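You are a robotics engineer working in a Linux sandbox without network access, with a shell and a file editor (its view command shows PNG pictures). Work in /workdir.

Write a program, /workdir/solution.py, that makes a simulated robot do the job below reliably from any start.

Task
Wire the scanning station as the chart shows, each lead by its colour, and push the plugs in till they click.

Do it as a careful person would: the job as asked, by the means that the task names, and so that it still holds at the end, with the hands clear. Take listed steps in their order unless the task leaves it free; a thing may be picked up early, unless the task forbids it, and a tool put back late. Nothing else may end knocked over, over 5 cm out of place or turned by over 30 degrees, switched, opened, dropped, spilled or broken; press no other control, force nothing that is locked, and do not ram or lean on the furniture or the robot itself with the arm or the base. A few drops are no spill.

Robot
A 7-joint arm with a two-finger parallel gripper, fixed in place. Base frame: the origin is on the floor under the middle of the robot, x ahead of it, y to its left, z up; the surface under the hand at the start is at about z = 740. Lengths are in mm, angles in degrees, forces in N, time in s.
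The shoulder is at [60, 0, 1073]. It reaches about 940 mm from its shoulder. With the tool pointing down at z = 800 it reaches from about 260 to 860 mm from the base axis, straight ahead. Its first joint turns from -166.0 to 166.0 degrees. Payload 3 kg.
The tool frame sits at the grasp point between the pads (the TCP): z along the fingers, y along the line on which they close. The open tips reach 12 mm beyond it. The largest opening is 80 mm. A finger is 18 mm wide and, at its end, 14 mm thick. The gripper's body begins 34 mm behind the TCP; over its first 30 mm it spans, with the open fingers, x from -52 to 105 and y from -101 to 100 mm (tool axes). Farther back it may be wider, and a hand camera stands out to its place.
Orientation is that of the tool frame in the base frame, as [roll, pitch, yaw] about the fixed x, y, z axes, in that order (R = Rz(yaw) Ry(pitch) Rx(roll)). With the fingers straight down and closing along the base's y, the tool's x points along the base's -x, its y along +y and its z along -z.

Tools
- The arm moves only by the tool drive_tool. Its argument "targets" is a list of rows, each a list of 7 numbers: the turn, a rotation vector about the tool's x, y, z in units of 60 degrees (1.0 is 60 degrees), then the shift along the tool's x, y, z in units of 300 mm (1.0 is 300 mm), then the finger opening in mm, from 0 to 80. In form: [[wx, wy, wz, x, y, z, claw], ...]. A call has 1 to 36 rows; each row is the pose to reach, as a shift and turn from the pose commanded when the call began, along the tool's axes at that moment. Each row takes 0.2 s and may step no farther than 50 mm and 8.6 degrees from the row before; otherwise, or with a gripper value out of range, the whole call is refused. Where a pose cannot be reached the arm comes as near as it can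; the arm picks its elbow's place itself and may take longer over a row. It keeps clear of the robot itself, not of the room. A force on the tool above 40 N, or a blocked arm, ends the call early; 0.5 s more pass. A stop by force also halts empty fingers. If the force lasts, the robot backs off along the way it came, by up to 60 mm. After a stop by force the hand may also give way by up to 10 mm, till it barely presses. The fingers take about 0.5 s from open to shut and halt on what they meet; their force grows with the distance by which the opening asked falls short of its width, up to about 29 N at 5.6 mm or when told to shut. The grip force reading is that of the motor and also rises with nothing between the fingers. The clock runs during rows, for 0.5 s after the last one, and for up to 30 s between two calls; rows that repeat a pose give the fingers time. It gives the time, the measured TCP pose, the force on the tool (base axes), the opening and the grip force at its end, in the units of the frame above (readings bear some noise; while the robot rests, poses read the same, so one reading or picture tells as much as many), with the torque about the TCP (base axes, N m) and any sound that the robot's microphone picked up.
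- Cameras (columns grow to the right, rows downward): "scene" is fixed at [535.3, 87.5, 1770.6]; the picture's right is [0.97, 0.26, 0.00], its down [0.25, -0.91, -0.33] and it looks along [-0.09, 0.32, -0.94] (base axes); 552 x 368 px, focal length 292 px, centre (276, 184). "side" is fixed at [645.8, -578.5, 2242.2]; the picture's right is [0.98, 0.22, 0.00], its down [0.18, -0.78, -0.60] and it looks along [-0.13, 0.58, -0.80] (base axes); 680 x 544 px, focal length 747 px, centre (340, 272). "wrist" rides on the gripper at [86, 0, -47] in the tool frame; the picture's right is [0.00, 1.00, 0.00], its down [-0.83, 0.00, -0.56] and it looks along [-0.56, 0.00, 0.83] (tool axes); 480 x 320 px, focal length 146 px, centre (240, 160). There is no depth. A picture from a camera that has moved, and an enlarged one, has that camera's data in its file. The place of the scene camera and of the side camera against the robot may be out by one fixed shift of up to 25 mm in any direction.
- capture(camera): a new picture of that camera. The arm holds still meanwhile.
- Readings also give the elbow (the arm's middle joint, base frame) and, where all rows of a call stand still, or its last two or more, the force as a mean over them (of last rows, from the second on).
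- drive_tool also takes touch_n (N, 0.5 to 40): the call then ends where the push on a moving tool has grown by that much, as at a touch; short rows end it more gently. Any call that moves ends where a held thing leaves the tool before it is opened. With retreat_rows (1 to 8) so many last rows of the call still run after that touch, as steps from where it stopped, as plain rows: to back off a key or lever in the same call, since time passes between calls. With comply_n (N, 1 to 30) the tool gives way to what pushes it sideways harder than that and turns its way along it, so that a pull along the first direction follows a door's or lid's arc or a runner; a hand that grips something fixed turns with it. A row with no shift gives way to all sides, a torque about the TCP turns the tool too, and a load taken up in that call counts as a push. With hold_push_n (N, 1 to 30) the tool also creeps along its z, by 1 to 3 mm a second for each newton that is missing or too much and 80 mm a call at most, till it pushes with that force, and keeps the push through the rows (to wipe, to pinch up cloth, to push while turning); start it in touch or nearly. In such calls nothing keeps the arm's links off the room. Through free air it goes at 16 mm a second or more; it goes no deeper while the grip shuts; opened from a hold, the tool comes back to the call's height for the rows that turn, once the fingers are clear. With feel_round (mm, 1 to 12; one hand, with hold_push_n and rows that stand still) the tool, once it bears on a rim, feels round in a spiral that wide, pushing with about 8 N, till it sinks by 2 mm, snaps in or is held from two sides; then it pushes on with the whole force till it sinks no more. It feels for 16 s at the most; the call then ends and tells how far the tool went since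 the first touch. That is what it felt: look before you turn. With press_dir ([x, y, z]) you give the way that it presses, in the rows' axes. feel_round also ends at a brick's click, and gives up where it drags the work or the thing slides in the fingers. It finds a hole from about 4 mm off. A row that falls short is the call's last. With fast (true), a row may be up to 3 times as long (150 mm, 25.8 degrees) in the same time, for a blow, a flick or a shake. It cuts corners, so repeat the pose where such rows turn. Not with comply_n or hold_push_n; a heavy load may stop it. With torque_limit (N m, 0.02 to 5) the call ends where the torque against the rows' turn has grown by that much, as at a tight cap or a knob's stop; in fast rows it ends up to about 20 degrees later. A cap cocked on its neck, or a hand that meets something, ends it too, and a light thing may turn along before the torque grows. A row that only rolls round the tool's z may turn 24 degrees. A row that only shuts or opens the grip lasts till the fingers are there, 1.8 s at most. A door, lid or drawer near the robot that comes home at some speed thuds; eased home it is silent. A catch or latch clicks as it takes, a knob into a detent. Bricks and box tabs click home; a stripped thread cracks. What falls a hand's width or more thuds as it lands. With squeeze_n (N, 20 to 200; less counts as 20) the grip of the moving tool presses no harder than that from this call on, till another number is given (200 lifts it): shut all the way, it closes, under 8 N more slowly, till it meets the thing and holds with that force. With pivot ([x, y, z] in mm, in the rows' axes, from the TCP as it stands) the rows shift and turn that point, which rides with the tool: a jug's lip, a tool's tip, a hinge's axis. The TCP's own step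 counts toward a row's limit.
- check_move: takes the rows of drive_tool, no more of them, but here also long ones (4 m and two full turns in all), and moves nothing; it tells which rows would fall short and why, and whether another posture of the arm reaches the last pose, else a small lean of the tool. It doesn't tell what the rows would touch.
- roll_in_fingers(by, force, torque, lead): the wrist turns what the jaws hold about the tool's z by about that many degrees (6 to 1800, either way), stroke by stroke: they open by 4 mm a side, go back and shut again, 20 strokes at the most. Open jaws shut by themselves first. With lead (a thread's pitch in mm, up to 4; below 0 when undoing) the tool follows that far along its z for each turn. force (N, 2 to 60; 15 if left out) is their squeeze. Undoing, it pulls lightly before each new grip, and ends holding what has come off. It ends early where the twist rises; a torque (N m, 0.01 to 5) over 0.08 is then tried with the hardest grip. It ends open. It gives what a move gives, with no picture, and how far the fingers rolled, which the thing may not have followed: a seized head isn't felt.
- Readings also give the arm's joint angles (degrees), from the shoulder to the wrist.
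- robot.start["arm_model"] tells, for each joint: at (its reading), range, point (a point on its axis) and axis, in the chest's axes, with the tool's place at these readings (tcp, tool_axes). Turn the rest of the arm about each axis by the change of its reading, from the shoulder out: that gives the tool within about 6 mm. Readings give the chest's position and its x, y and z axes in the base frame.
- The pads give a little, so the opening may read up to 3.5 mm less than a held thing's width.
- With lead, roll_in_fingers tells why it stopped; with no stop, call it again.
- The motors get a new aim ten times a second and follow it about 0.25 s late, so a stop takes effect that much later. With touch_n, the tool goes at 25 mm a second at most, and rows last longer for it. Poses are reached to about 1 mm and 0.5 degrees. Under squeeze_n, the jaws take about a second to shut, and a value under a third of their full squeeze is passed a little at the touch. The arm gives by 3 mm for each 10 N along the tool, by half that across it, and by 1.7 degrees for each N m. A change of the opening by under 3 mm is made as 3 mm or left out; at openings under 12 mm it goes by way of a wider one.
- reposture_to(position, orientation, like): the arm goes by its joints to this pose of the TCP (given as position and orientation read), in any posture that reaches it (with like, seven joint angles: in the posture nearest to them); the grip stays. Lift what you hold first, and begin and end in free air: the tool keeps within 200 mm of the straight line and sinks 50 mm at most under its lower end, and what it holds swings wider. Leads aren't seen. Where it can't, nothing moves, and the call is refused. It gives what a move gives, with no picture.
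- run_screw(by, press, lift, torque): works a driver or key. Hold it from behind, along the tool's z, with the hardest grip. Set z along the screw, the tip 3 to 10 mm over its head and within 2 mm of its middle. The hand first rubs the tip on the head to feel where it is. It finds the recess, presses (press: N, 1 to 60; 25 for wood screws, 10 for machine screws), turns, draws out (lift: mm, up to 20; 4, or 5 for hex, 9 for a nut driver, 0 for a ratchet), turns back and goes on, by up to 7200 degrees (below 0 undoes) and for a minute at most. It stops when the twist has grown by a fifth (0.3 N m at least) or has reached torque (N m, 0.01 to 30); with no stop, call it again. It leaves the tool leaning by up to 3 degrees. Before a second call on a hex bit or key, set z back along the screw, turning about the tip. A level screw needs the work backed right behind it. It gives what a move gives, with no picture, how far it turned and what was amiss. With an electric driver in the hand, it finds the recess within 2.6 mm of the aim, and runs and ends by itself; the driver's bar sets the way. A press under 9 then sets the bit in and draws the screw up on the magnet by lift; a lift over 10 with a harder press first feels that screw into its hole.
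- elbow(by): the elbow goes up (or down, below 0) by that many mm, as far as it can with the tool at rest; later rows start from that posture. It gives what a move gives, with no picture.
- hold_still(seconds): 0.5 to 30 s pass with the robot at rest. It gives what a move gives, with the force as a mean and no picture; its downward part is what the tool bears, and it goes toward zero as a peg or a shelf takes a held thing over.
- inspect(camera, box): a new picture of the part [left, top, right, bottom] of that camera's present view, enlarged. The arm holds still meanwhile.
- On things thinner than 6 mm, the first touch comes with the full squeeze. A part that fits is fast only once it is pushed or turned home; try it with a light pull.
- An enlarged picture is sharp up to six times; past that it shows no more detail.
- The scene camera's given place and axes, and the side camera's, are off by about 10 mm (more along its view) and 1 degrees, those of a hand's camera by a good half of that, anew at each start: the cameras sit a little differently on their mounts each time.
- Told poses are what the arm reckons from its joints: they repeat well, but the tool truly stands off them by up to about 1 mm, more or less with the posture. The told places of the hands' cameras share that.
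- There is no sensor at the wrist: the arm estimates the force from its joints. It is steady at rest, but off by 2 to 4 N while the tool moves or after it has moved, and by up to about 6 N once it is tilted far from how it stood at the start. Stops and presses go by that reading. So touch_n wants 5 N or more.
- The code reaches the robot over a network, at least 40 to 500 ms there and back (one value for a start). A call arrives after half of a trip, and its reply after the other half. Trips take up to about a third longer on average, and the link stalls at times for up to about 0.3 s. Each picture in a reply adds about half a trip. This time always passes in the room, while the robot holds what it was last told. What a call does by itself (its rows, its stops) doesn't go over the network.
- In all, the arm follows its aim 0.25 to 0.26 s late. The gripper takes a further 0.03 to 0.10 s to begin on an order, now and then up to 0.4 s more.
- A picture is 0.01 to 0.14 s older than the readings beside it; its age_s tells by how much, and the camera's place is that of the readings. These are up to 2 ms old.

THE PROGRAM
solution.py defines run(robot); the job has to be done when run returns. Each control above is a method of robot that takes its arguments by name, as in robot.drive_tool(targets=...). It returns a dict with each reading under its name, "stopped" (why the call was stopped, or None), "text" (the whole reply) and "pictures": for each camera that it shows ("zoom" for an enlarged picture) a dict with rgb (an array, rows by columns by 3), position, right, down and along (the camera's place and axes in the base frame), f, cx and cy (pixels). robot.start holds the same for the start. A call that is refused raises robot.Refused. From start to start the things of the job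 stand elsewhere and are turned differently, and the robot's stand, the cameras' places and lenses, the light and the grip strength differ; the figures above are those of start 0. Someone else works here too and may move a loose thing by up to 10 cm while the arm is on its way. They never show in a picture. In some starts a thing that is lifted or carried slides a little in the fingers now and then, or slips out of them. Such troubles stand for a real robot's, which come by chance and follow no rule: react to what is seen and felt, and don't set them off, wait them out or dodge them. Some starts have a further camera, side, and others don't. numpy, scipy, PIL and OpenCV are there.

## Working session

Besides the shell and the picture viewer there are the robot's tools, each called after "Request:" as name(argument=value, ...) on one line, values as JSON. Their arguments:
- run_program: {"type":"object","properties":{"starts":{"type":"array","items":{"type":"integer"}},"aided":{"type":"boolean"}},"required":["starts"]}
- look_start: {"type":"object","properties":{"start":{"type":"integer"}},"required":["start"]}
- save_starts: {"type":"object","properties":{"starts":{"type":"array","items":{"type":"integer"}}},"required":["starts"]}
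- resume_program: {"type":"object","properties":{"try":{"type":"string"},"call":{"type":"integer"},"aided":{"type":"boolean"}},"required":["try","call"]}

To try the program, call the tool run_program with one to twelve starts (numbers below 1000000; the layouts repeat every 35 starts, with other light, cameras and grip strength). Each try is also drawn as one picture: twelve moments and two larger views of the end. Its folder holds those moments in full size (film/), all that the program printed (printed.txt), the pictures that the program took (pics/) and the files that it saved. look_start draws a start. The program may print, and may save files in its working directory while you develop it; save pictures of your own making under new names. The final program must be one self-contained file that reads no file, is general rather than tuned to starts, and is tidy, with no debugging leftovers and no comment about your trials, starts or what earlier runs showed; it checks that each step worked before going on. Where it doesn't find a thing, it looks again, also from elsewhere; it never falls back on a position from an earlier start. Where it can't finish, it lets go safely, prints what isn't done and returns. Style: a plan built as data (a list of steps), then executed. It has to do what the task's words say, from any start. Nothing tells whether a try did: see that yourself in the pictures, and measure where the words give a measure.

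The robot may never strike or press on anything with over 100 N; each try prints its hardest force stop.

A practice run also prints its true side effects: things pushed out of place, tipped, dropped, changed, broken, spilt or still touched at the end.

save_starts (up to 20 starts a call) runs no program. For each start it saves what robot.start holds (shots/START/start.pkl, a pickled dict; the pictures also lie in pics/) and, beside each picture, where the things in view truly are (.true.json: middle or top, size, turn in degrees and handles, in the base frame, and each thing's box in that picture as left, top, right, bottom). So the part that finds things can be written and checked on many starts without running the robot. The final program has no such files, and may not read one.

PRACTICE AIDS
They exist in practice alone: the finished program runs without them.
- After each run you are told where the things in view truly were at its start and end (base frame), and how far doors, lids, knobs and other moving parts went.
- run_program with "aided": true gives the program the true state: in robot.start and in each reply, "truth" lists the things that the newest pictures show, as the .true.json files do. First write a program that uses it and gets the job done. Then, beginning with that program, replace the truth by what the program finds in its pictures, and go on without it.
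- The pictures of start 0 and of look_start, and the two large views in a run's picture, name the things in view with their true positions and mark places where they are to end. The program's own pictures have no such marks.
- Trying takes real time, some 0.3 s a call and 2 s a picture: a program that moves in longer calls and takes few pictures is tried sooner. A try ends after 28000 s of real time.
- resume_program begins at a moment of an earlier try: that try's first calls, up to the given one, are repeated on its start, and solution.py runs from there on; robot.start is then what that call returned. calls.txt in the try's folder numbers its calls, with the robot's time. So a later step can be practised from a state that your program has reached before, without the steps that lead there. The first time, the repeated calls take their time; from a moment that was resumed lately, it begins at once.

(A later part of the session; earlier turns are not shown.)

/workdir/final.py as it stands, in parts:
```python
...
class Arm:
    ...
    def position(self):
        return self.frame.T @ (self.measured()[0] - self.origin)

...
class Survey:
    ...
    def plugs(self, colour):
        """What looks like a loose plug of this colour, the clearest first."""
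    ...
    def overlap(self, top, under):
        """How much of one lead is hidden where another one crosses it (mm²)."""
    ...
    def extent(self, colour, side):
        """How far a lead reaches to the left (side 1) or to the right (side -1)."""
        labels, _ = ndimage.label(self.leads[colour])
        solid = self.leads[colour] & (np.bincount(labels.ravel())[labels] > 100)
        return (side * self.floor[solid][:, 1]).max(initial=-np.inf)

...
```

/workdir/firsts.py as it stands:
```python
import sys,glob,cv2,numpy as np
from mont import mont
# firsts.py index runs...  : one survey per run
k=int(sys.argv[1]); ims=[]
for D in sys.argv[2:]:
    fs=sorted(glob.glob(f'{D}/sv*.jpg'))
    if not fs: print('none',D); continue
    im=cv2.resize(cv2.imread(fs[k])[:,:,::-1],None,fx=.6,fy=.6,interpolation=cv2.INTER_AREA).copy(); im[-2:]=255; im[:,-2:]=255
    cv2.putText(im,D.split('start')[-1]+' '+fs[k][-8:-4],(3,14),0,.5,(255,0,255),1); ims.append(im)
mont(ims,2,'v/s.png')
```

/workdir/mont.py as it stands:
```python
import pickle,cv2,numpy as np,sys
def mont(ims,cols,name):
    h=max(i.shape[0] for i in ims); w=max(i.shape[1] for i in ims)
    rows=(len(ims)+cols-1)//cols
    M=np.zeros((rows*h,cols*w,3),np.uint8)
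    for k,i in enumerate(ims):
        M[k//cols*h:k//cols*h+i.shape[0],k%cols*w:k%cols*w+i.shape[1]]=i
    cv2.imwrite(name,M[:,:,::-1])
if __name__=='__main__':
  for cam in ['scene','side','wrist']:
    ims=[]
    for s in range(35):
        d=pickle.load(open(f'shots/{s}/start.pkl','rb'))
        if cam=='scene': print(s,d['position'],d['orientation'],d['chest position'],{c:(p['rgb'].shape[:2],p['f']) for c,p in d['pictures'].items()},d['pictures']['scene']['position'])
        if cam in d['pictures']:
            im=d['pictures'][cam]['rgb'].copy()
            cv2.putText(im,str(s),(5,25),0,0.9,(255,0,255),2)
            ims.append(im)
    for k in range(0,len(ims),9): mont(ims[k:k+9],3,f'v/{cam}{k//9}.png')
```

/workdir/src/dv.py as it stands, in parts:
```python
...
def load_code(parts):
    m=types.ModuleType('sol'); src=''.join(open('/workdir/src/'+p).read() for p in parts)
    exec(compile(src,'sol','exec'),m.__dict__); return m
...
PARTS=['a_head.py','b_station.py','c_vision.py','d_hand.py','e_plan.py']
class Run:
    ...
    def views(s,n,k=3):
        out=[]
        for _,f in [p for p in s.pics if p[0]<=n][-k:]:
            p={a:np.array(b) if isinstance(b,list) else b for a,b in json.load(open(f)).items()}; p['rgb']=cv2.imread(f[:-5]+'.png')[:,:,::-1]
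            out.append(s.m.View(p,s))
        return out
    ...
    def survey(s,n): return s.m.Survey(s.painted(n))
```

Request:
run_program(starts=[60,61,62,64,65,66,67,68,69], aided=true)

```text
start 60: the program ran to its end; ended at 40 s after 25 calls; force stops 0; side effects: none; picture: runs/018_start60/film.png
truly, at the start (base frame, mm): red lead middle [298.0, 462.0, 743.0]; red plug middle [290.0, 583.0, 746.0], turned -14.0 degrees; red plug middle [360.0, 566.0, 746.0], turned -14.0 degrees; black lead middle [558.0, 193.0, 744.0]; black plug middle [657.0, 264.0, 746.0], turned -72.0 degrees; black plug middle [678.0, 196.0, 746.0], turned -71.0 degrees; green lead middle [384.0, 305.0, 744.0]; green plug middle [422.0, 423.0, 746.0], turned -34.0 degrees; green plug middle [482.0, 378.0, 746.0], turned -36.0 degrees; yellow lead middle [489.0, 217.0, 744.0]; yellow plug middle [522.0, 337.0, 748.0], turned -32.0 degrees; yellow plug middle [583.0, 295.0, 748.0], turned -31.0 degrees; blue lead middle [176.0, 560.0, 743.0]; blue plug middle [187.0, 681.0, 747.0], turned -22.0 degrees; blue plug middle [253.0, 654.0, 747.0], turned -22.0 degrees
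truly, at the end (base frame, mm): red lead middle [298.0, 462.0, 743.0]; red plug middle [290.0, 583.0, 746.0], turned -14.0 degrees; red plug middle [360.0, 566.0, 746.0], turned -14.0 degrees; black lead middle [558.0, 193.0, 744.0]; black plug middle [657.0, 264.0, 746.0], turned -72.0 degrees; black plug middle [678.0, 196.0, 746.0], turned -71.0 degrees; green lead middle [384.0, 305.0, 744.0]; green plug middle [422.0, 423.0, 746.0], turned -34.0 degrees; green plug middle [482.0, 378.0, 746.0], turned -36.0 degrees; yellow lead middle [489.0, 217.0, 744.0]; yellow plug middle [522.0, 337.0, 748.0], turned -32.0 degrees; yellow plug middle [583.0, 295.0, 748.0], turned -31.0 degrees; blue lead middle [176.0, 560.0, 743.0]; blue plug middle [187.0, 681.0, 747.0], turned -22.0 degrees; blue plug middle [253.0, 654.0, 747.0], turned -22.0 degrees

start 61: the program ran to its end; ended at 32 s after 25 calls; force stops 0; side effects: none; picture: runs/018_start61/film.png
truly, at the start (base frame, mm): red lead middle [190.0, 430.0, 742.0]; red plug middle [251.0, 533.0, 746.0], turned -48.0 degrees; red plug middle [299.0, 479.0, 746.0], turned -48.0 degrees; black lead middle [581.0, 72.0, 742.0]; black plug middle [608.0, 189.0, 746.0], turned -30.0 degrees; black plug middle [671.0, 153.0, 746.0], turned -30.0 degrees; green lead middle [364.0, 365.0, 744.0]; green plug middle [449.0, 456.0, 746.0], turned -58.0 degrees; green plug middle [483.0, 392.0, 746.0], turned -62.0 degrees; yellow lead middle [446.0, 228.0, 743.0]; yellow plug middle [519.0, 328.0, 747.0], turned -57.0 degrees; yellow plug middle [560.0, 268.0, 747.0], turned -56.0 degrees; blue lead middle [92.0, 715.0, 743.0]; blue plug middle [193.0, 784.0, 747.0], turned -73.0 degrees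; blue plug middle [214.0, 715.0, 747.0], turned -73.0 degrees
truly, at the end (base frame, mm): red lead middle [190.0, 430.0, 742.0]; red plug middle [251.0, 533.0, 746.0], turned -48.0 degrees; red plug middle [299.0, 479.0, 746.0], turned -48.0 degrees; black lead middle [581.0, 72.0, 742.0]; black plug middle [608.0, 189.0, 746.0], turned -30.0 degrees; black plug middle [671.0, 153.0, 746.0], turned -30.0 degrees; green lead middle [364.0, 365.0, 744.0]; green plug middle [449.0, 456.0, 746.0], turned -58.0 degrees; green plug middle [483.0, 392.0, 746.0], turned -62.0 degrees; yellow lead middle [446.0, 228.0, 743.0]; yellow plug middle [519.0, 328.0, 747.0], turned -57.0 degrees; yellow plug middle [560.0, 268.0, 747.0], turned -56.0 degrees; blue lead middle [92.0, 715.0, 743.0]; blue plug middle [193.0, 784.0, 747.0], turned -73.0 degrees; blue plug middle [214.0, 715.0, 747.0], turned -73.0 degrees

start 62: the program ran to its end; ended at 32 s after 25 calls; force stops 0; side effects: none; picture: runs/018_start62/film.png
truly, at the start (base frame, mm): red lead middle [346.0, 365.0, 743.0]; red plug middle [427.0, 454.0, 746.0], turned -60.0 degrees; red plug middle [463.0, 392.0, 746.0], turned -60.0 degrees; black lead middle [668.0, 3.0, 743.0]; black plug middle [719.0, 112.0, 746.0], turned -42.0 degrees; black plug middle [772.0, 64.0, 746.0], turned -42.0 degrees; green lead middle [442.0, 256.0, 743.0]; green plug middle [548.0, 316.0, 746.0], turned -78.0 degrees; green plug middle [563.0, 246.0, 746.0], turned -78.0 degrees; yellow lead middle [511.0, 94.0, 743.0]; yellow plug middle [585.0, 193.0, 747.0], turned -54.0 degrees; yellow plug middle [628.0, 135.0, 747.0], turned -54.0 degrees; blue lead middle [216.0, 429.0, 743.0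]; blue plug middle [253.0, 545.0, 747.0], turned -35.0 degrees; blue plug middle [312.0, 504.0, 747.0], turned -35.0 degrees
truly, at the end (base frame, mm): red lead middle [346.0, 365.0, 743.0]; red plug middle [427.0, 454.0, 746.0], turned -60.0 degrees; red plug middle [463.0, 392.0, 746.0], turned -60.0 degrees; black lead middle [668.0, 3.0, 743.0]; black plug middle [719.0, 112.0, 746.0], turned -42.0 degrees; black plug middle [772.0, 64.0, 746.0], turned -42.0 degrees; green lead middle [442.0, 256.0, 743.0]; green plug middle [548.0, 316.0, 746.0], turned -78.0 degrees; green plug middle [563.0, 246.0, 746.0], turned -78.0 degrees; yellow lead middle [511.0, 94.0, 743.0]; yellow plug middle [585.0, 193.0, 747.0], turned -54.0 degrees; yellow plug middle [628.0, 135.0, 747.0], turned -54.0 degrees; blue lead middle [216.0, 429.0, 743.0]; blue plug middle [253.0, 545.0, 747.0], turned -35.0 degrees; blue plug middle [312.0, 504.0, 747.0], turned -35.0 degrees

start 64: the program ran to its end; ended at 34 s after 25 calls; force stops 0; side effects: none; picture: runs/018_start64/film.png
truly, at the start (base frame, mm): red lead middle [296.0, 545.0, 743.0]; red plug middle [354.0, 651.0, 746.0], turned -46.0 degrees; red plug middle [404.0, 599.0, 746.0], turned -46.0 degrees; black lead middle [784.0, 133.0, 743.0]; black plug middle [769.0, 252.0, 746.0], turned -10.0 degrees; black plug middle [840.0, 240.0, 746.0], turned -10.0 degrees; green lead middle [410.0, 418.0, 744.0]; green plug middle [466.0, 526.0, 746.0], turned -45.0 degrees; green plug middle [516.0, 474.0, 746.0], turned -45.0 degrees; yellow lead middle [479.0, 318.0, 743.0]; yellow plug middle [545.0, 424.0, 748.0], turned -48.0 degrees; yellow plug middle [591.0, 367.0, 747.0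], turned -49.0 degrees; blue lead middle [201.0, 651.0, 743.0]; blue plug middle [232.0, 769.0, 747.0], turned -32.0 degrees; blue plug middle [293.0, 731.0, 747.0], turned -32.0 degrees
truly, at the end (base frame, mm): red lead middle [296.0, 545.0, 743.0]; red plug middle [354.0, 651.0, 746.0], turned -46.0 degrees; red plug middle [404.0, 599.0, 746.0], turned -46.0 degrees; black lead middle [784.0, 133.0, 743.0]; black plug middle [769.0, 252.0, 746.0], turned -10.0 degrees; black plug middle [840.0, 240.0, 746.0], turned -10.0 degrees; green lead middle [410.0, 418.0, 744.0]; green plug middle [466.0, 526.0, 746.0], turned -45.0 degrees; green plug middle [516.0, 474.0, 746.0], turned -45.0 degrees; yellow lead middle [479.0, 318.0, 743.0]; yellow plug middle [545.0, 424.0, 748.0], turned -48.0 degrees; yellow plug middle [591.0, 367.0, 747.0], turned -49.0 degrees; blue lead middle [201.0, 651.0, 743.0]; blue plug middle [232.0, 769.0, 747.0], turned -32.0 degrees; blue plug middle [293.0, 731.0, 747.0], turned -32.0 degrees

start 65: the program ran to its end; ended at 30 s after 25 calls; force stops 0; side effects: none; picture: runs/018_start65/film.png
truly, at the start (base frame, mm): red lead middle [178.0, 550.0, 744.0]; red plug middle [267.0, 632.0, 747.0], turned -65.0 degrees; red plug middle [297.0, 566.0, 746.0], turned -65.0 degrees; black lead middle [552.0, 228.0, 744.0]; black plug middle [643.0, 308.0, 746.0], turned -67.0 degrees; black plug middle [672.0, 242.0, 746.0], turned -67.0 degrees; green lead middle [307.0, 460.0, 743.0]; green plug middle [392.0, 546.0, 746.0], turned -62.0 degrees; green plug middle [426.0, 482.0, 746.0], turned -62.0 degrees; yellow lead middle [430.0, 288.0, 743.0]; yellow plug middle [467.0, 409.0, 747.0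], turned -33.0 degrees; yellow plug middle [532.0, 358.0, 747.0], turned -38.0 degrees; blue lead middle [142.0, 624.0, 744.0]; blue plug middle [161.0, 745.0, 747.0], turned -26.0 degrees; blue plug middle [225.0, 713.0, 747.0], turned -25.0 degrees
truly, at the end (base frame, mm): red lead middle [178.0, 550.0, 744.0]; red plug middle [267.0, 632.0, 747.0], turned -65.0 degrees; red plug middle [297.0, 566.0, 746.0], turned -65.0 degrees; black lead middle [552.0, 228.0, 744.0]; black plug middle [643.0, 308.0, 746.0], turned -67.0 degrees; black plug middle [672.0, 242.0, 746.0], turned -67.0 degrees; green lead middle [307.0, 460.0, 743.0]; green plug middle [392.0, 546.0, 746.0], turned -62.0 degrees; green plug middle [426.0, 482.0, 746.0], turned -62.0 degrees; yellow lead middle [430.0, 288.0, 743.0]; yellow plug middle [467.0, 409.0, 747.0], turned -33.0 degrees; yellow plug middle [532.0, 358.0, 747.0], turned -38.0 degrees; blue lead middle [142.0, 624.0, 744.0]; blue plug middle [161.0, 745.0, 747.0], turned -26.0 degrees; blue plug middle [225.0, 713.0, 747.0], turned -25.0 degrees

start 66: the program ran to its end; ended at 36 s after 25 calls; force stops 0; side effects: none; picture: runs/018_start66/film.png
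truly, at the start (base frame, mm): red lead middle [300.0, 463.0, 744.0]; red plug middle [352.0, 579.0, 746.0], turned -36.0 degrees; red plug middle [393.0, 526.0, 746.0], turned -36.0 degrees; black lead middle [630.0, 132.0, 743.0]; black plug middle [724.0, 207.0, 746.0], turned -68.0 degrees; black plug middle [750.0, 140.0, 746.0], turned -68.0 degrees; green lead middle [429.0, 390.0, 743.0]; green plug middle [490.0, 495.0, 746.0], turned -47.0 degrees; green plug middle [539.0, 442.0, 746.0], turned -47.0 degrees; yellow lead middle [591.0, 262.0, 743.0]; yellow plug middle [595.0, 385.0, 747.0], turned -19.0 degrees; yellow plug middle [663.0, 362.0, 747.0], turned -19.0 degrees; blue lead middle [230.0, 520.0, 743.0]; blue plug middle [229.0, 644.0, 747.0], turned -15.0 degrees; blue plug middle [297.0, 620.0, 747.0], turned -14.0 degrees
truly, at the end (base frame, mm): red lead middle [300.0, 463.0, 744.0]; red plug middle [352.0, 579.0, 746.0], turned -36.0 degrees; red plug middle [393.0, 526.0, 746.0], turned -36.0 degrees; black lead middle [630.0, 132.0, 743.0]; black plug middle [724.0, 207.0, 746.0], turned -68.0 degrees; black plug middle [750.0, 140.0, 746.0], turned -68.0 degrees; green lead middle [429.0, 390.0, 743.0]; green plug middle [490.0, 495.0, 746.0], turned -47.0 degrees; green plug middle [539.0, 442.0, 746.0], turned -47.0 degrees; yellow lead middle [591.0, 262.0, 743.0]; yellow plug middle [595.0, 385.0, 747.0], turned -19.0 degrees; yellow plug middle [663.0, 362.0, 747.0], turned -19.0 degrees; blue lead middle [230.0, 520.0, 743.0]; blue plug middle [229.0, 644.0, 747.0], turned -15.0 degrees; blue plug middle [297.0, 620.0, 747.0], turned -14.0 degrees

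start 67: the program ran to its end; ended at 35 s after 25 calls; force stops 0; side effects: none; picture: runs/018_start67/film.png
truly, at the start (base frame, mm): red lead middle [294.0, 369.0, 740.0]; red plug middle [336.0, 482.0, 746.0], turned -38.0 degrees; red plug middle [393.0, 438.0, 746.0], turned -38.0 degrees; black lead middle [672.0, 195.0, 745.0]; black plug middle [733.0, 297.0, 746.0], turned -44.0 degrees; black plug middle [771.0, 257.0, 746.0], turned -42.0 degrees; green lead middle [392.0, 338.0, 743.0]; green plug middle [475.0, 450.0, 746.0], turned -52.0 degrees; green plug middle [519.0, 393.0, 746.0], turned -52.0 degrees; yellow lead middle [572.0, 221.0, 743.0]; yellow plug middle [572.0, 344.0, 747.0], turned -17.0 degrees; yellow plug middle [641.0, 323.0, 747.0], turned -16.0 degrees; blue lead middle [169.0, 633.0, 743.0]; blue plug middle [274.0, 695.0, 747.0], turned -77.0 degrees; blue plug middle [290.0, 625.0, 747.0], turned -77.0 degrees
truly, at the end (base frame, mm): red lead middle [294.0, 369.0, 740.0]; red plug middle [336.0, 482.0, 746.0], turned -38.0 degrees; red plug middle [393.0, 438.0, 746.0], turned -38.0 degrees; black lead middle [672.0, 195.0, 745.0]; black plug middle [733.0, 297.0, 746.0], turned -44.0 degrees; black plug middle [771.0, 257.0, 746.0], turned -42.0 degrees; green lead middle [392.0, 338.0, 743.0]; green plug middle [475.0, 450.0, 746.0], turned -52.0 degrees; green plug middle [519.0, 393.0, 746.0], turned -52.0 degrees; yellow lead middle [572.0, 221.0, 743.0]; yellow plug middle [572.0, 344.0, 747.0], turned -17.0 degrees; yellow plug middle [641.0, 323.0, 747.0], turned -16.0 degrees; blue lead middle [169.0, 633.0, 743.0]; blue plug middle [274.0, 695.0, 747.0], turned -77.0 degrees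; blue plug middle [290.0, 625.0, 747.0], turned -77.0 degrees

start 68: the program ran to its end; ended at 35 s after 25 calls; force stops 0; side effects: none; picture: runs/018_start68/film.png
truly, at the start (base frame, mm): red lead middle [133.0, 434.0, 742.0]; red plug middle [224.0, 513.0, 746.0], turned -66.0 degrees; red plug middle [253.0, 447.0, 746.0], turned -66.0 degrees; black lead middle [528.0, 98.0, 743.0]; black plug middle [583.0, 205.0, 746.0], turned -44.0 degrees; black plug middle [635.0, 155.0, 746.0], turned -44.0 degrees; green lead middle [314.0, 336.0, 743.0]; green plug middle [356.0, 456.0, 746.0], turned -39.0 degrees; green plug middle [406.0, 399.0, 747.0], turned -31.0 degrees; yellow lead middle [448.0, 255.0, 744.0]; yellow plug middle [524.0, 356.0, 747.0], turned -55.0 degrees; yellow plug middle [562.0, 294.0, 747.0], turned -58.0 degrees; blue lead middle [105.0, 553.0, 743.0]; blue plug middle [174.0, 654.0, 747.0], turned -52.0 degrees; blue plug middle [219.0, 597.0, 747.0], turned -52.0 degrees
truly, at the end (base frame, mm): red lead middle [133.0, 434.0, 742.0]; red plug middle [224.0, 513.0, 746.0], turned -66.0 degrees; red plug middle [253.0, 447.0, 746.0], turned -66.0 degrees; black lead middle [528.0, 98.0, 743.0]; black plug middle [583.0, 205.0, 746.0], turned -44.0 degrees; black plug middle [635.0, 155.0, 746.0], turned -44.0 degrees; green lead middle [314.0, 336.0, 743.0]; green plug middle [356.0, 456.0, 746.0], turned -39.0 degrees; green plug middle [406.0, 399.0, 747.0], turned -31.0 degrees; yellow lead middle [448.0, 255.0, 744.0]; yellow plug middle [524.0, 356.0, 747.0], turned -55.0 degrees; yellow plug middle [562.0, 294.0, 747.0], turned -58.0 degrees; blue lead middle [105.0, 553.0, 743.0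]; blue plug middle [174.0, 654.0, 747.0], turned -52.0 degrees; blue plug middle [219.0, 597.0, 747.0], turned -52.0 degrees

start 69: the program ran to its end; ended at 33 s after 25 calls; force stops 0; side effects: none; picture: runs/018_start69/film.png
truly, at the start (base frame, mm): red lead middle [333.0, 447.0, 743.0]; red plug middle [414.0, 536.0, 746.0], turned -59.0 degrees; red plug middle [450.0, 474.0, 746.0], turned -59.0 degrees; black lead middle [689.0, 94.0, 743.0]; black plug middle [779.0, 174.0, 746.0], turned -66.0 degrees; black plug middle [809.0, 109.0, 746.0], turned -66.0 degrees; green lead middle [419.0, 297.0, 744.0]; green plug middle [457.0, 413.0, 746.0], turned -34.0 degrees; green plug middle [516.0, 372.0, 746.0], turned -38.0 degrees; yellow lead middle [519.0, 226.0, 743.0]; yellow plug middle [623.0, 293.0, 747.0], turned -74.0 degrees; yellow plug middle [642.0, 223.0, 747.0], turned -75.0 degrees; blue lead middle [165.0, 477.0, 742.0]; blue plug middle [234.0, 577.0, 747.0], turned -52.0 degrees; blue plug middle [279.0, 521.0, 747.0], turned -52.0 degrees
truly, at the end (base frame, mm): red lead middle [333.0, 447.0, 743.0]; red plug middle [414.0, 536.0, 746.0], turned -59.0 degrees; red plug middle [450.0, 474.0, 746.0], turned -59.0 degrees; black lead middle [689.0, 94.0, 743.0]; black plug middle [779.0, 174.0, 746.0], turned -66.0 degrees; black plug middle [809.0, 109.0, 746.0], turned -66.0 degrees; green lead middle [419.0, 297.0, 744.0]; green plug middle [457.0, 413.0, 746.0], turned -34.0 degrees; green plug middle [516.0, 372.0, 746.0], turned -38.0 degrees; yellow lead middle [519.0, 226.0, 743.0]; yellow plug middle [623.0, 293.0, 747.0], turned -74.0 degrees; yellow plug middle [642.0, 223.0, 747.0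], turned -75.0 degrees; blue lead middle [165.0, 477.0, 742.0]; blue plug middle [234.0, 577.0, 747.0], turned -52.0 degrees; blue plug middle [279.0, 521.0, 747.0], turned -52.0 degrees
```

```bash
cd /workdir; python3 firsts.py 0 runs/017_*; cp v/s.png v/s1.png; python3 firsts.py 0 runs/018_*;  for d in runs/01[78]_*; do echo $d $(grep -E 'row|station' $d/dev.log | cut -d' ' -f2-3 | tr '\n' ' ') $(grep -E '\] (red|black|green|yellow|blue) ' $d/dev.log | cut -d' ' -f2 | uniq -c | tr -s ' \n' ' '); done
```

```text
runs/017_start50 row 0.99 row 0.98 station 29 station 29 2 red 2 black 2 green 2 yellow 2 blue
runs/017_start51 row 1.0 row 1.0 station 28 station 29 2 red 2 black 2 green 2 yellow 2 blue
runs/017_start52 row 1.0 row 1.0 station 29 station 29 2 red 2 black 2 green 2 yellow 2 blue
runs/017_start53 row 1.0 row 1.0 station 29 station 29 2 red 2 black 2 green 2 yellow 2 blue
runs/017_start54 row 1.0 row 1.0 station 29 station 29 2 red 2 black 2 green 2 yellow 2 blue
runs/017_start55 row 0.93 row 0.94 station 29 station 29 2 red 2 black 2 green 2 yellow 2 blue
runs/017_start56 row 0.86 row 1.0 station 29 station 29 2 red 2 black 2 green 2 yellow 2 blue
runs/017_start57 row 0.92 row 0.97 station 28 station 29 2 red 2 black 2 green 2 yellow 2 blue
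runs/017_start58 row 1.0 row 0.99 station 29 station 29 2 red 2 black 2 green 2 yellow 2 blue
runs/017_start59 row 1.0 row 0.8 station 28 station 28 2 red 2 black 2 green 2 yellow 2 blue
runs/018_start60 row 0.9 row 1.0 station 29 station 29 2 red 2 black 2 green 2 yellow 2 blue
runs/018_start61 row 0.99 row 1.0 station 29 station 29 2 red 2 black 2 green 2 yellow 2 blue
runs/018_start62 row 0.96 row 0.99 station 27 station 29 2 red 2 black 2 green 2 yellow 2 blue
runs/018_start64 row 0.84 row 0.84 station 19 station 29 2 red 1 black 2 green 2 yellow 2 blue
runs/018_start65 row 0.97 row 1.0 station 29 station 29 2 red 3 black 2 green 2 yellow 2 blue
runs/018_start66 row 1.0 row 1.0 station 29 station 29 2 red 2 black 2 green 2 yellow 2 blue
runs/018_start67 row 0.9 row 0.85 station 12 station 29 2 red 2 black 2 green 2 yellow 2 blue
runs/018_start68 row 0.85 row 0.98 station 29 station 29 2 red 2 black 2 green 2 yellow 2 blue
runs/018_start69 row 0.95 row 0.9 station 21 station 29 2 red 2 black 2 green 2 yellow 2 blue
```

View /workdir/v/s1.png

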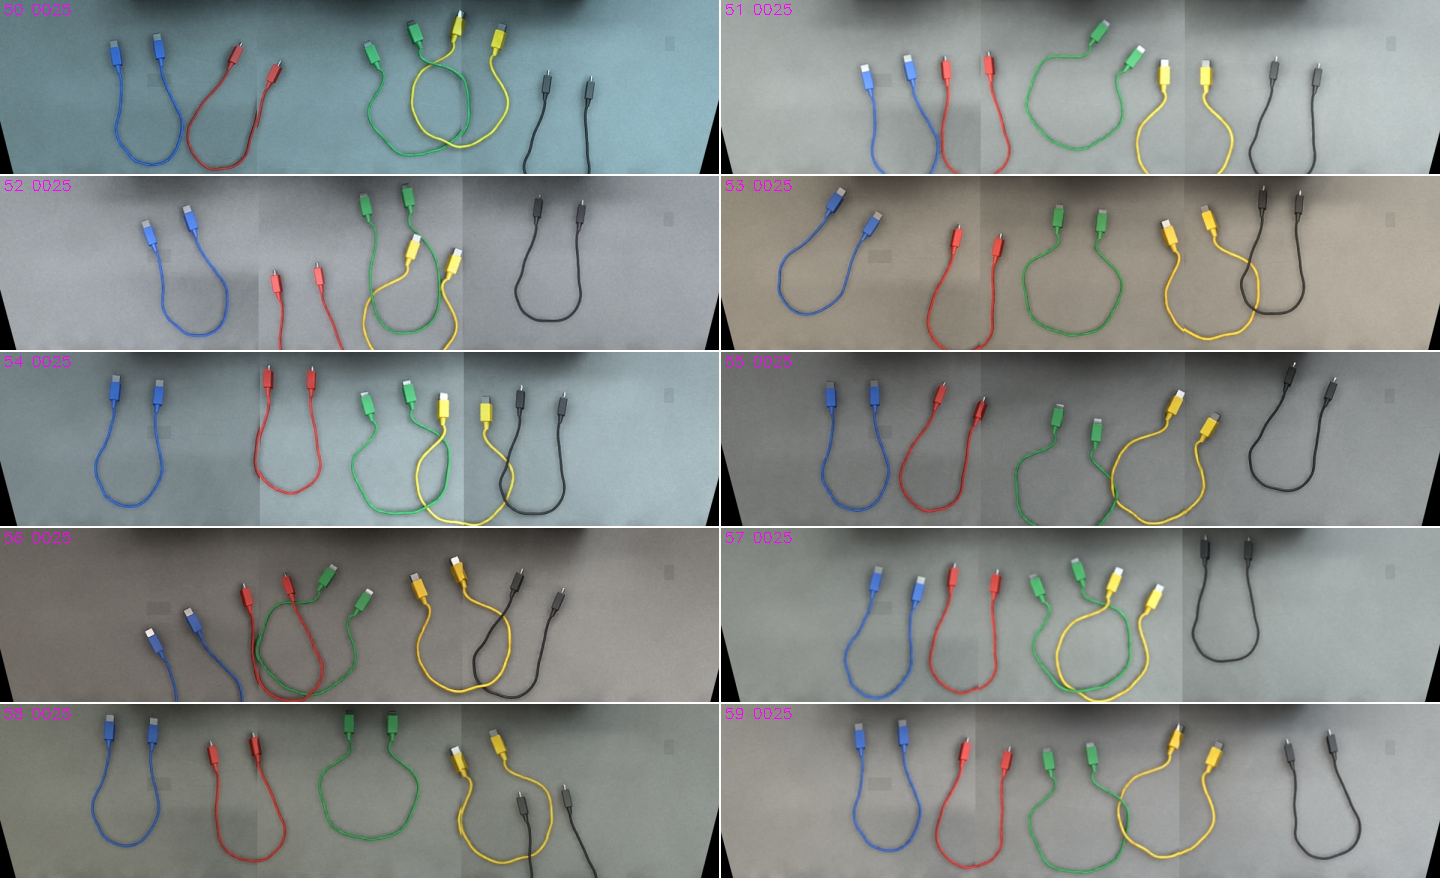

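View /workdir/v/s.png

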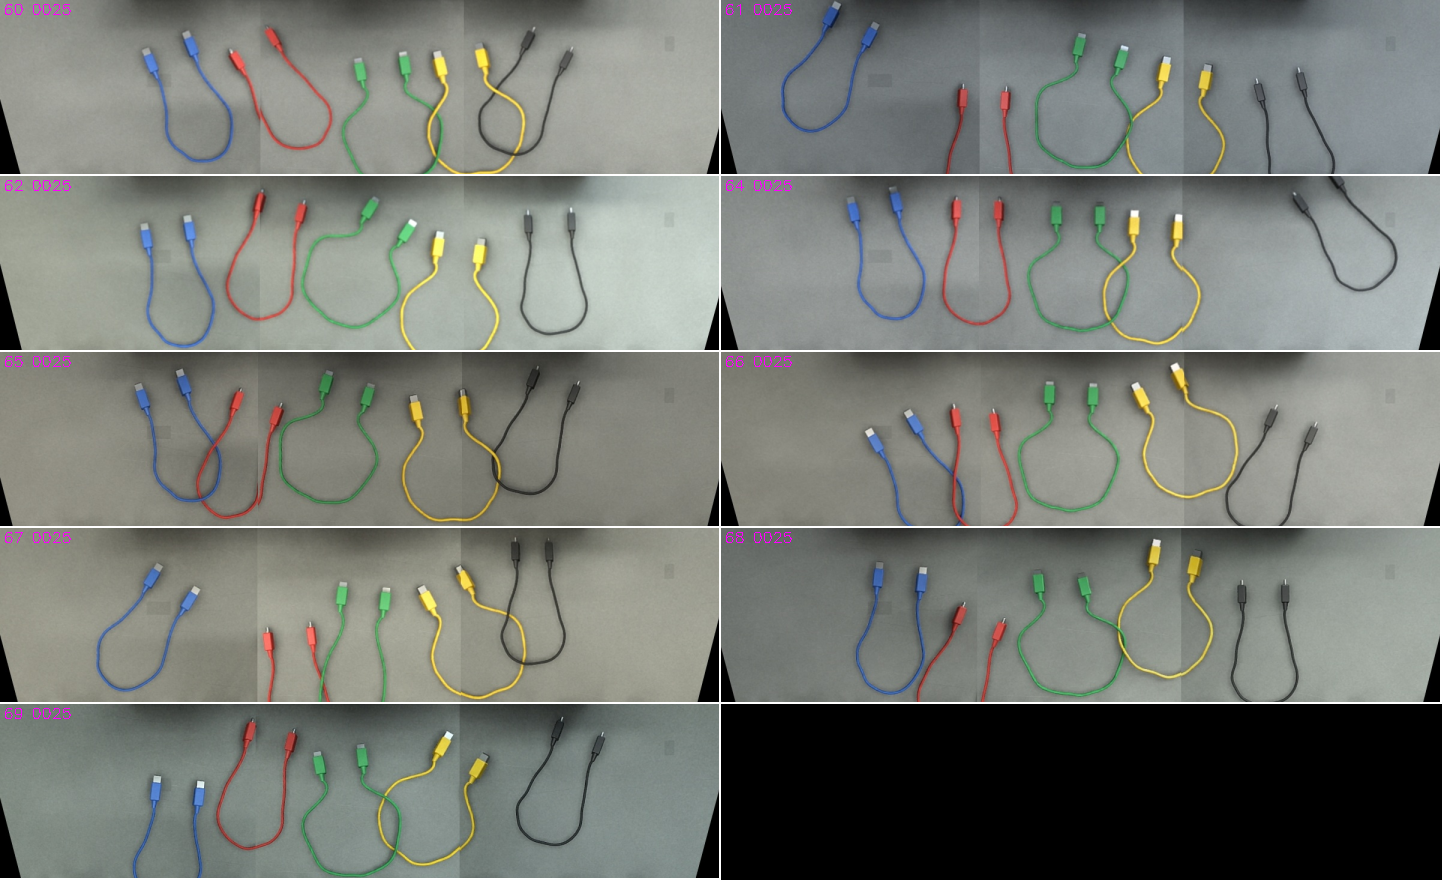

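```bash
cd /workdir/src; cat > t7.py <<'E'
from dv import *
m=load_code(PARTS)
order=['blue','red','green','yellow','black']; side=dict(blue=1,red=1,green=1,yellow=-1,black=-1)
names=sorted(os.path.basename(d) for d in glob.glob('/workdir/runs/01[4678]_*'))
for n in names:
    R=Run(n,m); S=R.survey(R.surveys[0]); out=[]
    for a,b in zip(order,order[1:]):
        ab,ba=S.overlap(a,b),S.overlap(b,a)
        depth=S.extent(a,-1)+S.extent(b,1)
        if max(ab,ba)>10:
            pa=min(p.position[1] for p in S.plugs(a)[:2]); pb=max(p.position[1] for p in S.plugs(b)[:2])
            out.append(f"{a}/{b} {ab}:{ba} d={depth:.0f} in={S.extent(b,1)-pa:.0f},{S.extent(a,-1)+pb:.0f}")
    ex=[(c,np.round(p.position[:2]).tolist()) for c in order for p in S.plugs(c)[2:]]
    print(int(n.split('start')[1])%35,n[-2:],' | '.join(out),ex or '')
E
time python3 t7.py
```

```text
2 t2 red/green 49:0 d=154 in=132,43 | green/yellow 15:72 d=48 in=36,-47 
28 28 blue/red 19:56 d=87 in=60,63 | red/green 0:66 d=29 in=13,-88 | green/yellow 17:4 d=-134 in=-147,-198 | yellow/black 109:6 d=24 in=2,-64 
8 t8 blue/red 84:179 d=117 in=80,92 | yellow/black 116:7 d=519 in=483,-41 
1 36 green/yellow 31:53 d=32 in=-47,-26 | yellow/black 147:2 d=420 in=386,-69 [('black', [-199.0, -224.0])]
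3 38 yellow/black 169:16 d=575 in=561,-13 
4 39 green/yellow 102:75 d=76 in=1,22 | yellow/black 53:15 d=137 in=98,-69 
5 40 green/yellow 10:77 d=86 in=44,-41 | yellow/black 0:14 d=-43 in=-56,-124 
6 41 yellow/black 68:6 d=112 in=33,32 [('black', [-262.0, -235.0])]
7 42 red/green 2:61 d=95 in=31,-7 | green/yellow 13:2 d=-13 in=-27,-49 | yellow/black 21:17 d=-36 in=-90,-70 
9 44 blue/red 31:70 d=23 in=-2,-42 | yellow/black 275:36 d=153 in=84,-54 [('black', [-242.0, -228.0])]
10 45 yellow/black 46:8 d=63 in=-2,8 
11 46  
12 47 red/green 16:25 d=47 in=4,-15 | yellow/black 758:67 d=71 in=14,35 
13 48  
14 49 yellow/black 28:8 d=31 in=-65,17 
15 50 green/yellow 32:27 d=98 in=7,20 | yellow/black 80:13 d=-22 in=-39,-63 
16 51 yellow/black 13:0 d=-25 in=-69,-69 
17 52 green/yellow 29:29 d=133 in=76,50 | yellow/black 41:21 d=-86 in=-102,-126 
18 53 yellow/black 69:10 d=33 in=-50,-5 
19 54 green/yellow 43:48 d=60 in=-11,15 | yellow/black 105:16 d=26 in=-20,-11 
20 55 green/yellow 63:98 d=13 in=-23,-94 | yellow/black 14:9 d=91 in=80,-120 
21 56 red/green 60:20 d=113 in=54,-5 | green/yellow 8:13 d=-68 in=-81,-80 | yellow/black 157:50 d=66 in=-21,-11 
22 57 green/yellow 61:48 d=128 in=40,30 | yellow/black 0:13 d=-46 in=-62,-71 
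23 58 yellow/black 158:21 d=346 in=256,50 
24 59 green/yellow 25:46 d=21 in=-41,-76 | yellow/black 85:3 d=-104 in=-117,-112 
25 60 green/yellow 42:49 d=27 in=-37,7 | yellow/black 145:13 d=79 in=9,-6 
26 61 green/yellow 81:47 d=11 in=-9,-51 | yellow/black 39:14 d=-48 in=-79,-58 
27 62 yellow/black 18:1 d=-35 in=-66,-50 
29 64 green/yellow 27:49 d=44 in=-5,-7 | yellow/black 35:26 d=-154 in=-192,-167 
30 65 blue/red 33:47 d=43 in=-21,-24 | yellow/black 327:19 d=74 in=14,-55 [('black', [-192.0, -218.0])]
31 66 blue/red 58:108 d=26 in=-59,18 | yellow/black 45:44 d=180 in=82,-56 
32 67 red/green 1:42 d=18 in=-12,-20 | green/yellow 20:8 d=-48 in=-60,-61 | yellow/black 82:8 d=44 in=-57,16 
33 68 green/yellow 45:82 d=14 in=-56,-46 
34 69 green/yellow 55:20 d=40 in=-26,-67 | yellow/black 29:12 d=-47 in=-60,-118 
real	1m42.056s
user	1m41.475s
sys	0m0.818s
```

```bash
cd /workdir/src; cat > t8.py <<'E'
from dv import *
m=load_code(PARTS)
COL=dict(red=(255,0,0),green=(0,200,0),blue=(0,80,255),yellow=(255,220,0),black=(0,0,0))
ims=[]
for n in sys.argv[1:]:
    n=os.path.basename(glob.glob(f'/workdir/runs/01[4678]_start{n}')[0]); R=Run(n,m); S=R.survey(R.surveys[0])
    im=np.full(S.floor.shape,190,np.uint8)
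    for c in ['black','red','green','blue','yellow']: im[S.leads[c]]=COL[c]
    ims.append(cv2.resize(im.transpose(1,0,2)[::-1,::-1],None,fx=.6,fy=.6,interpolation=cv2.INTER_AREA))
    ims.append(cv2.resize(S.views[0 if S.views[0].eye[1]<0 else 2].picture['rgb'],None,fx=.55,fy=.55))
mont(ims,2,'/workdir/v/s.png')
E
python3 t8.py 36 38 44 58 65 47
```

```text
(no output)
```

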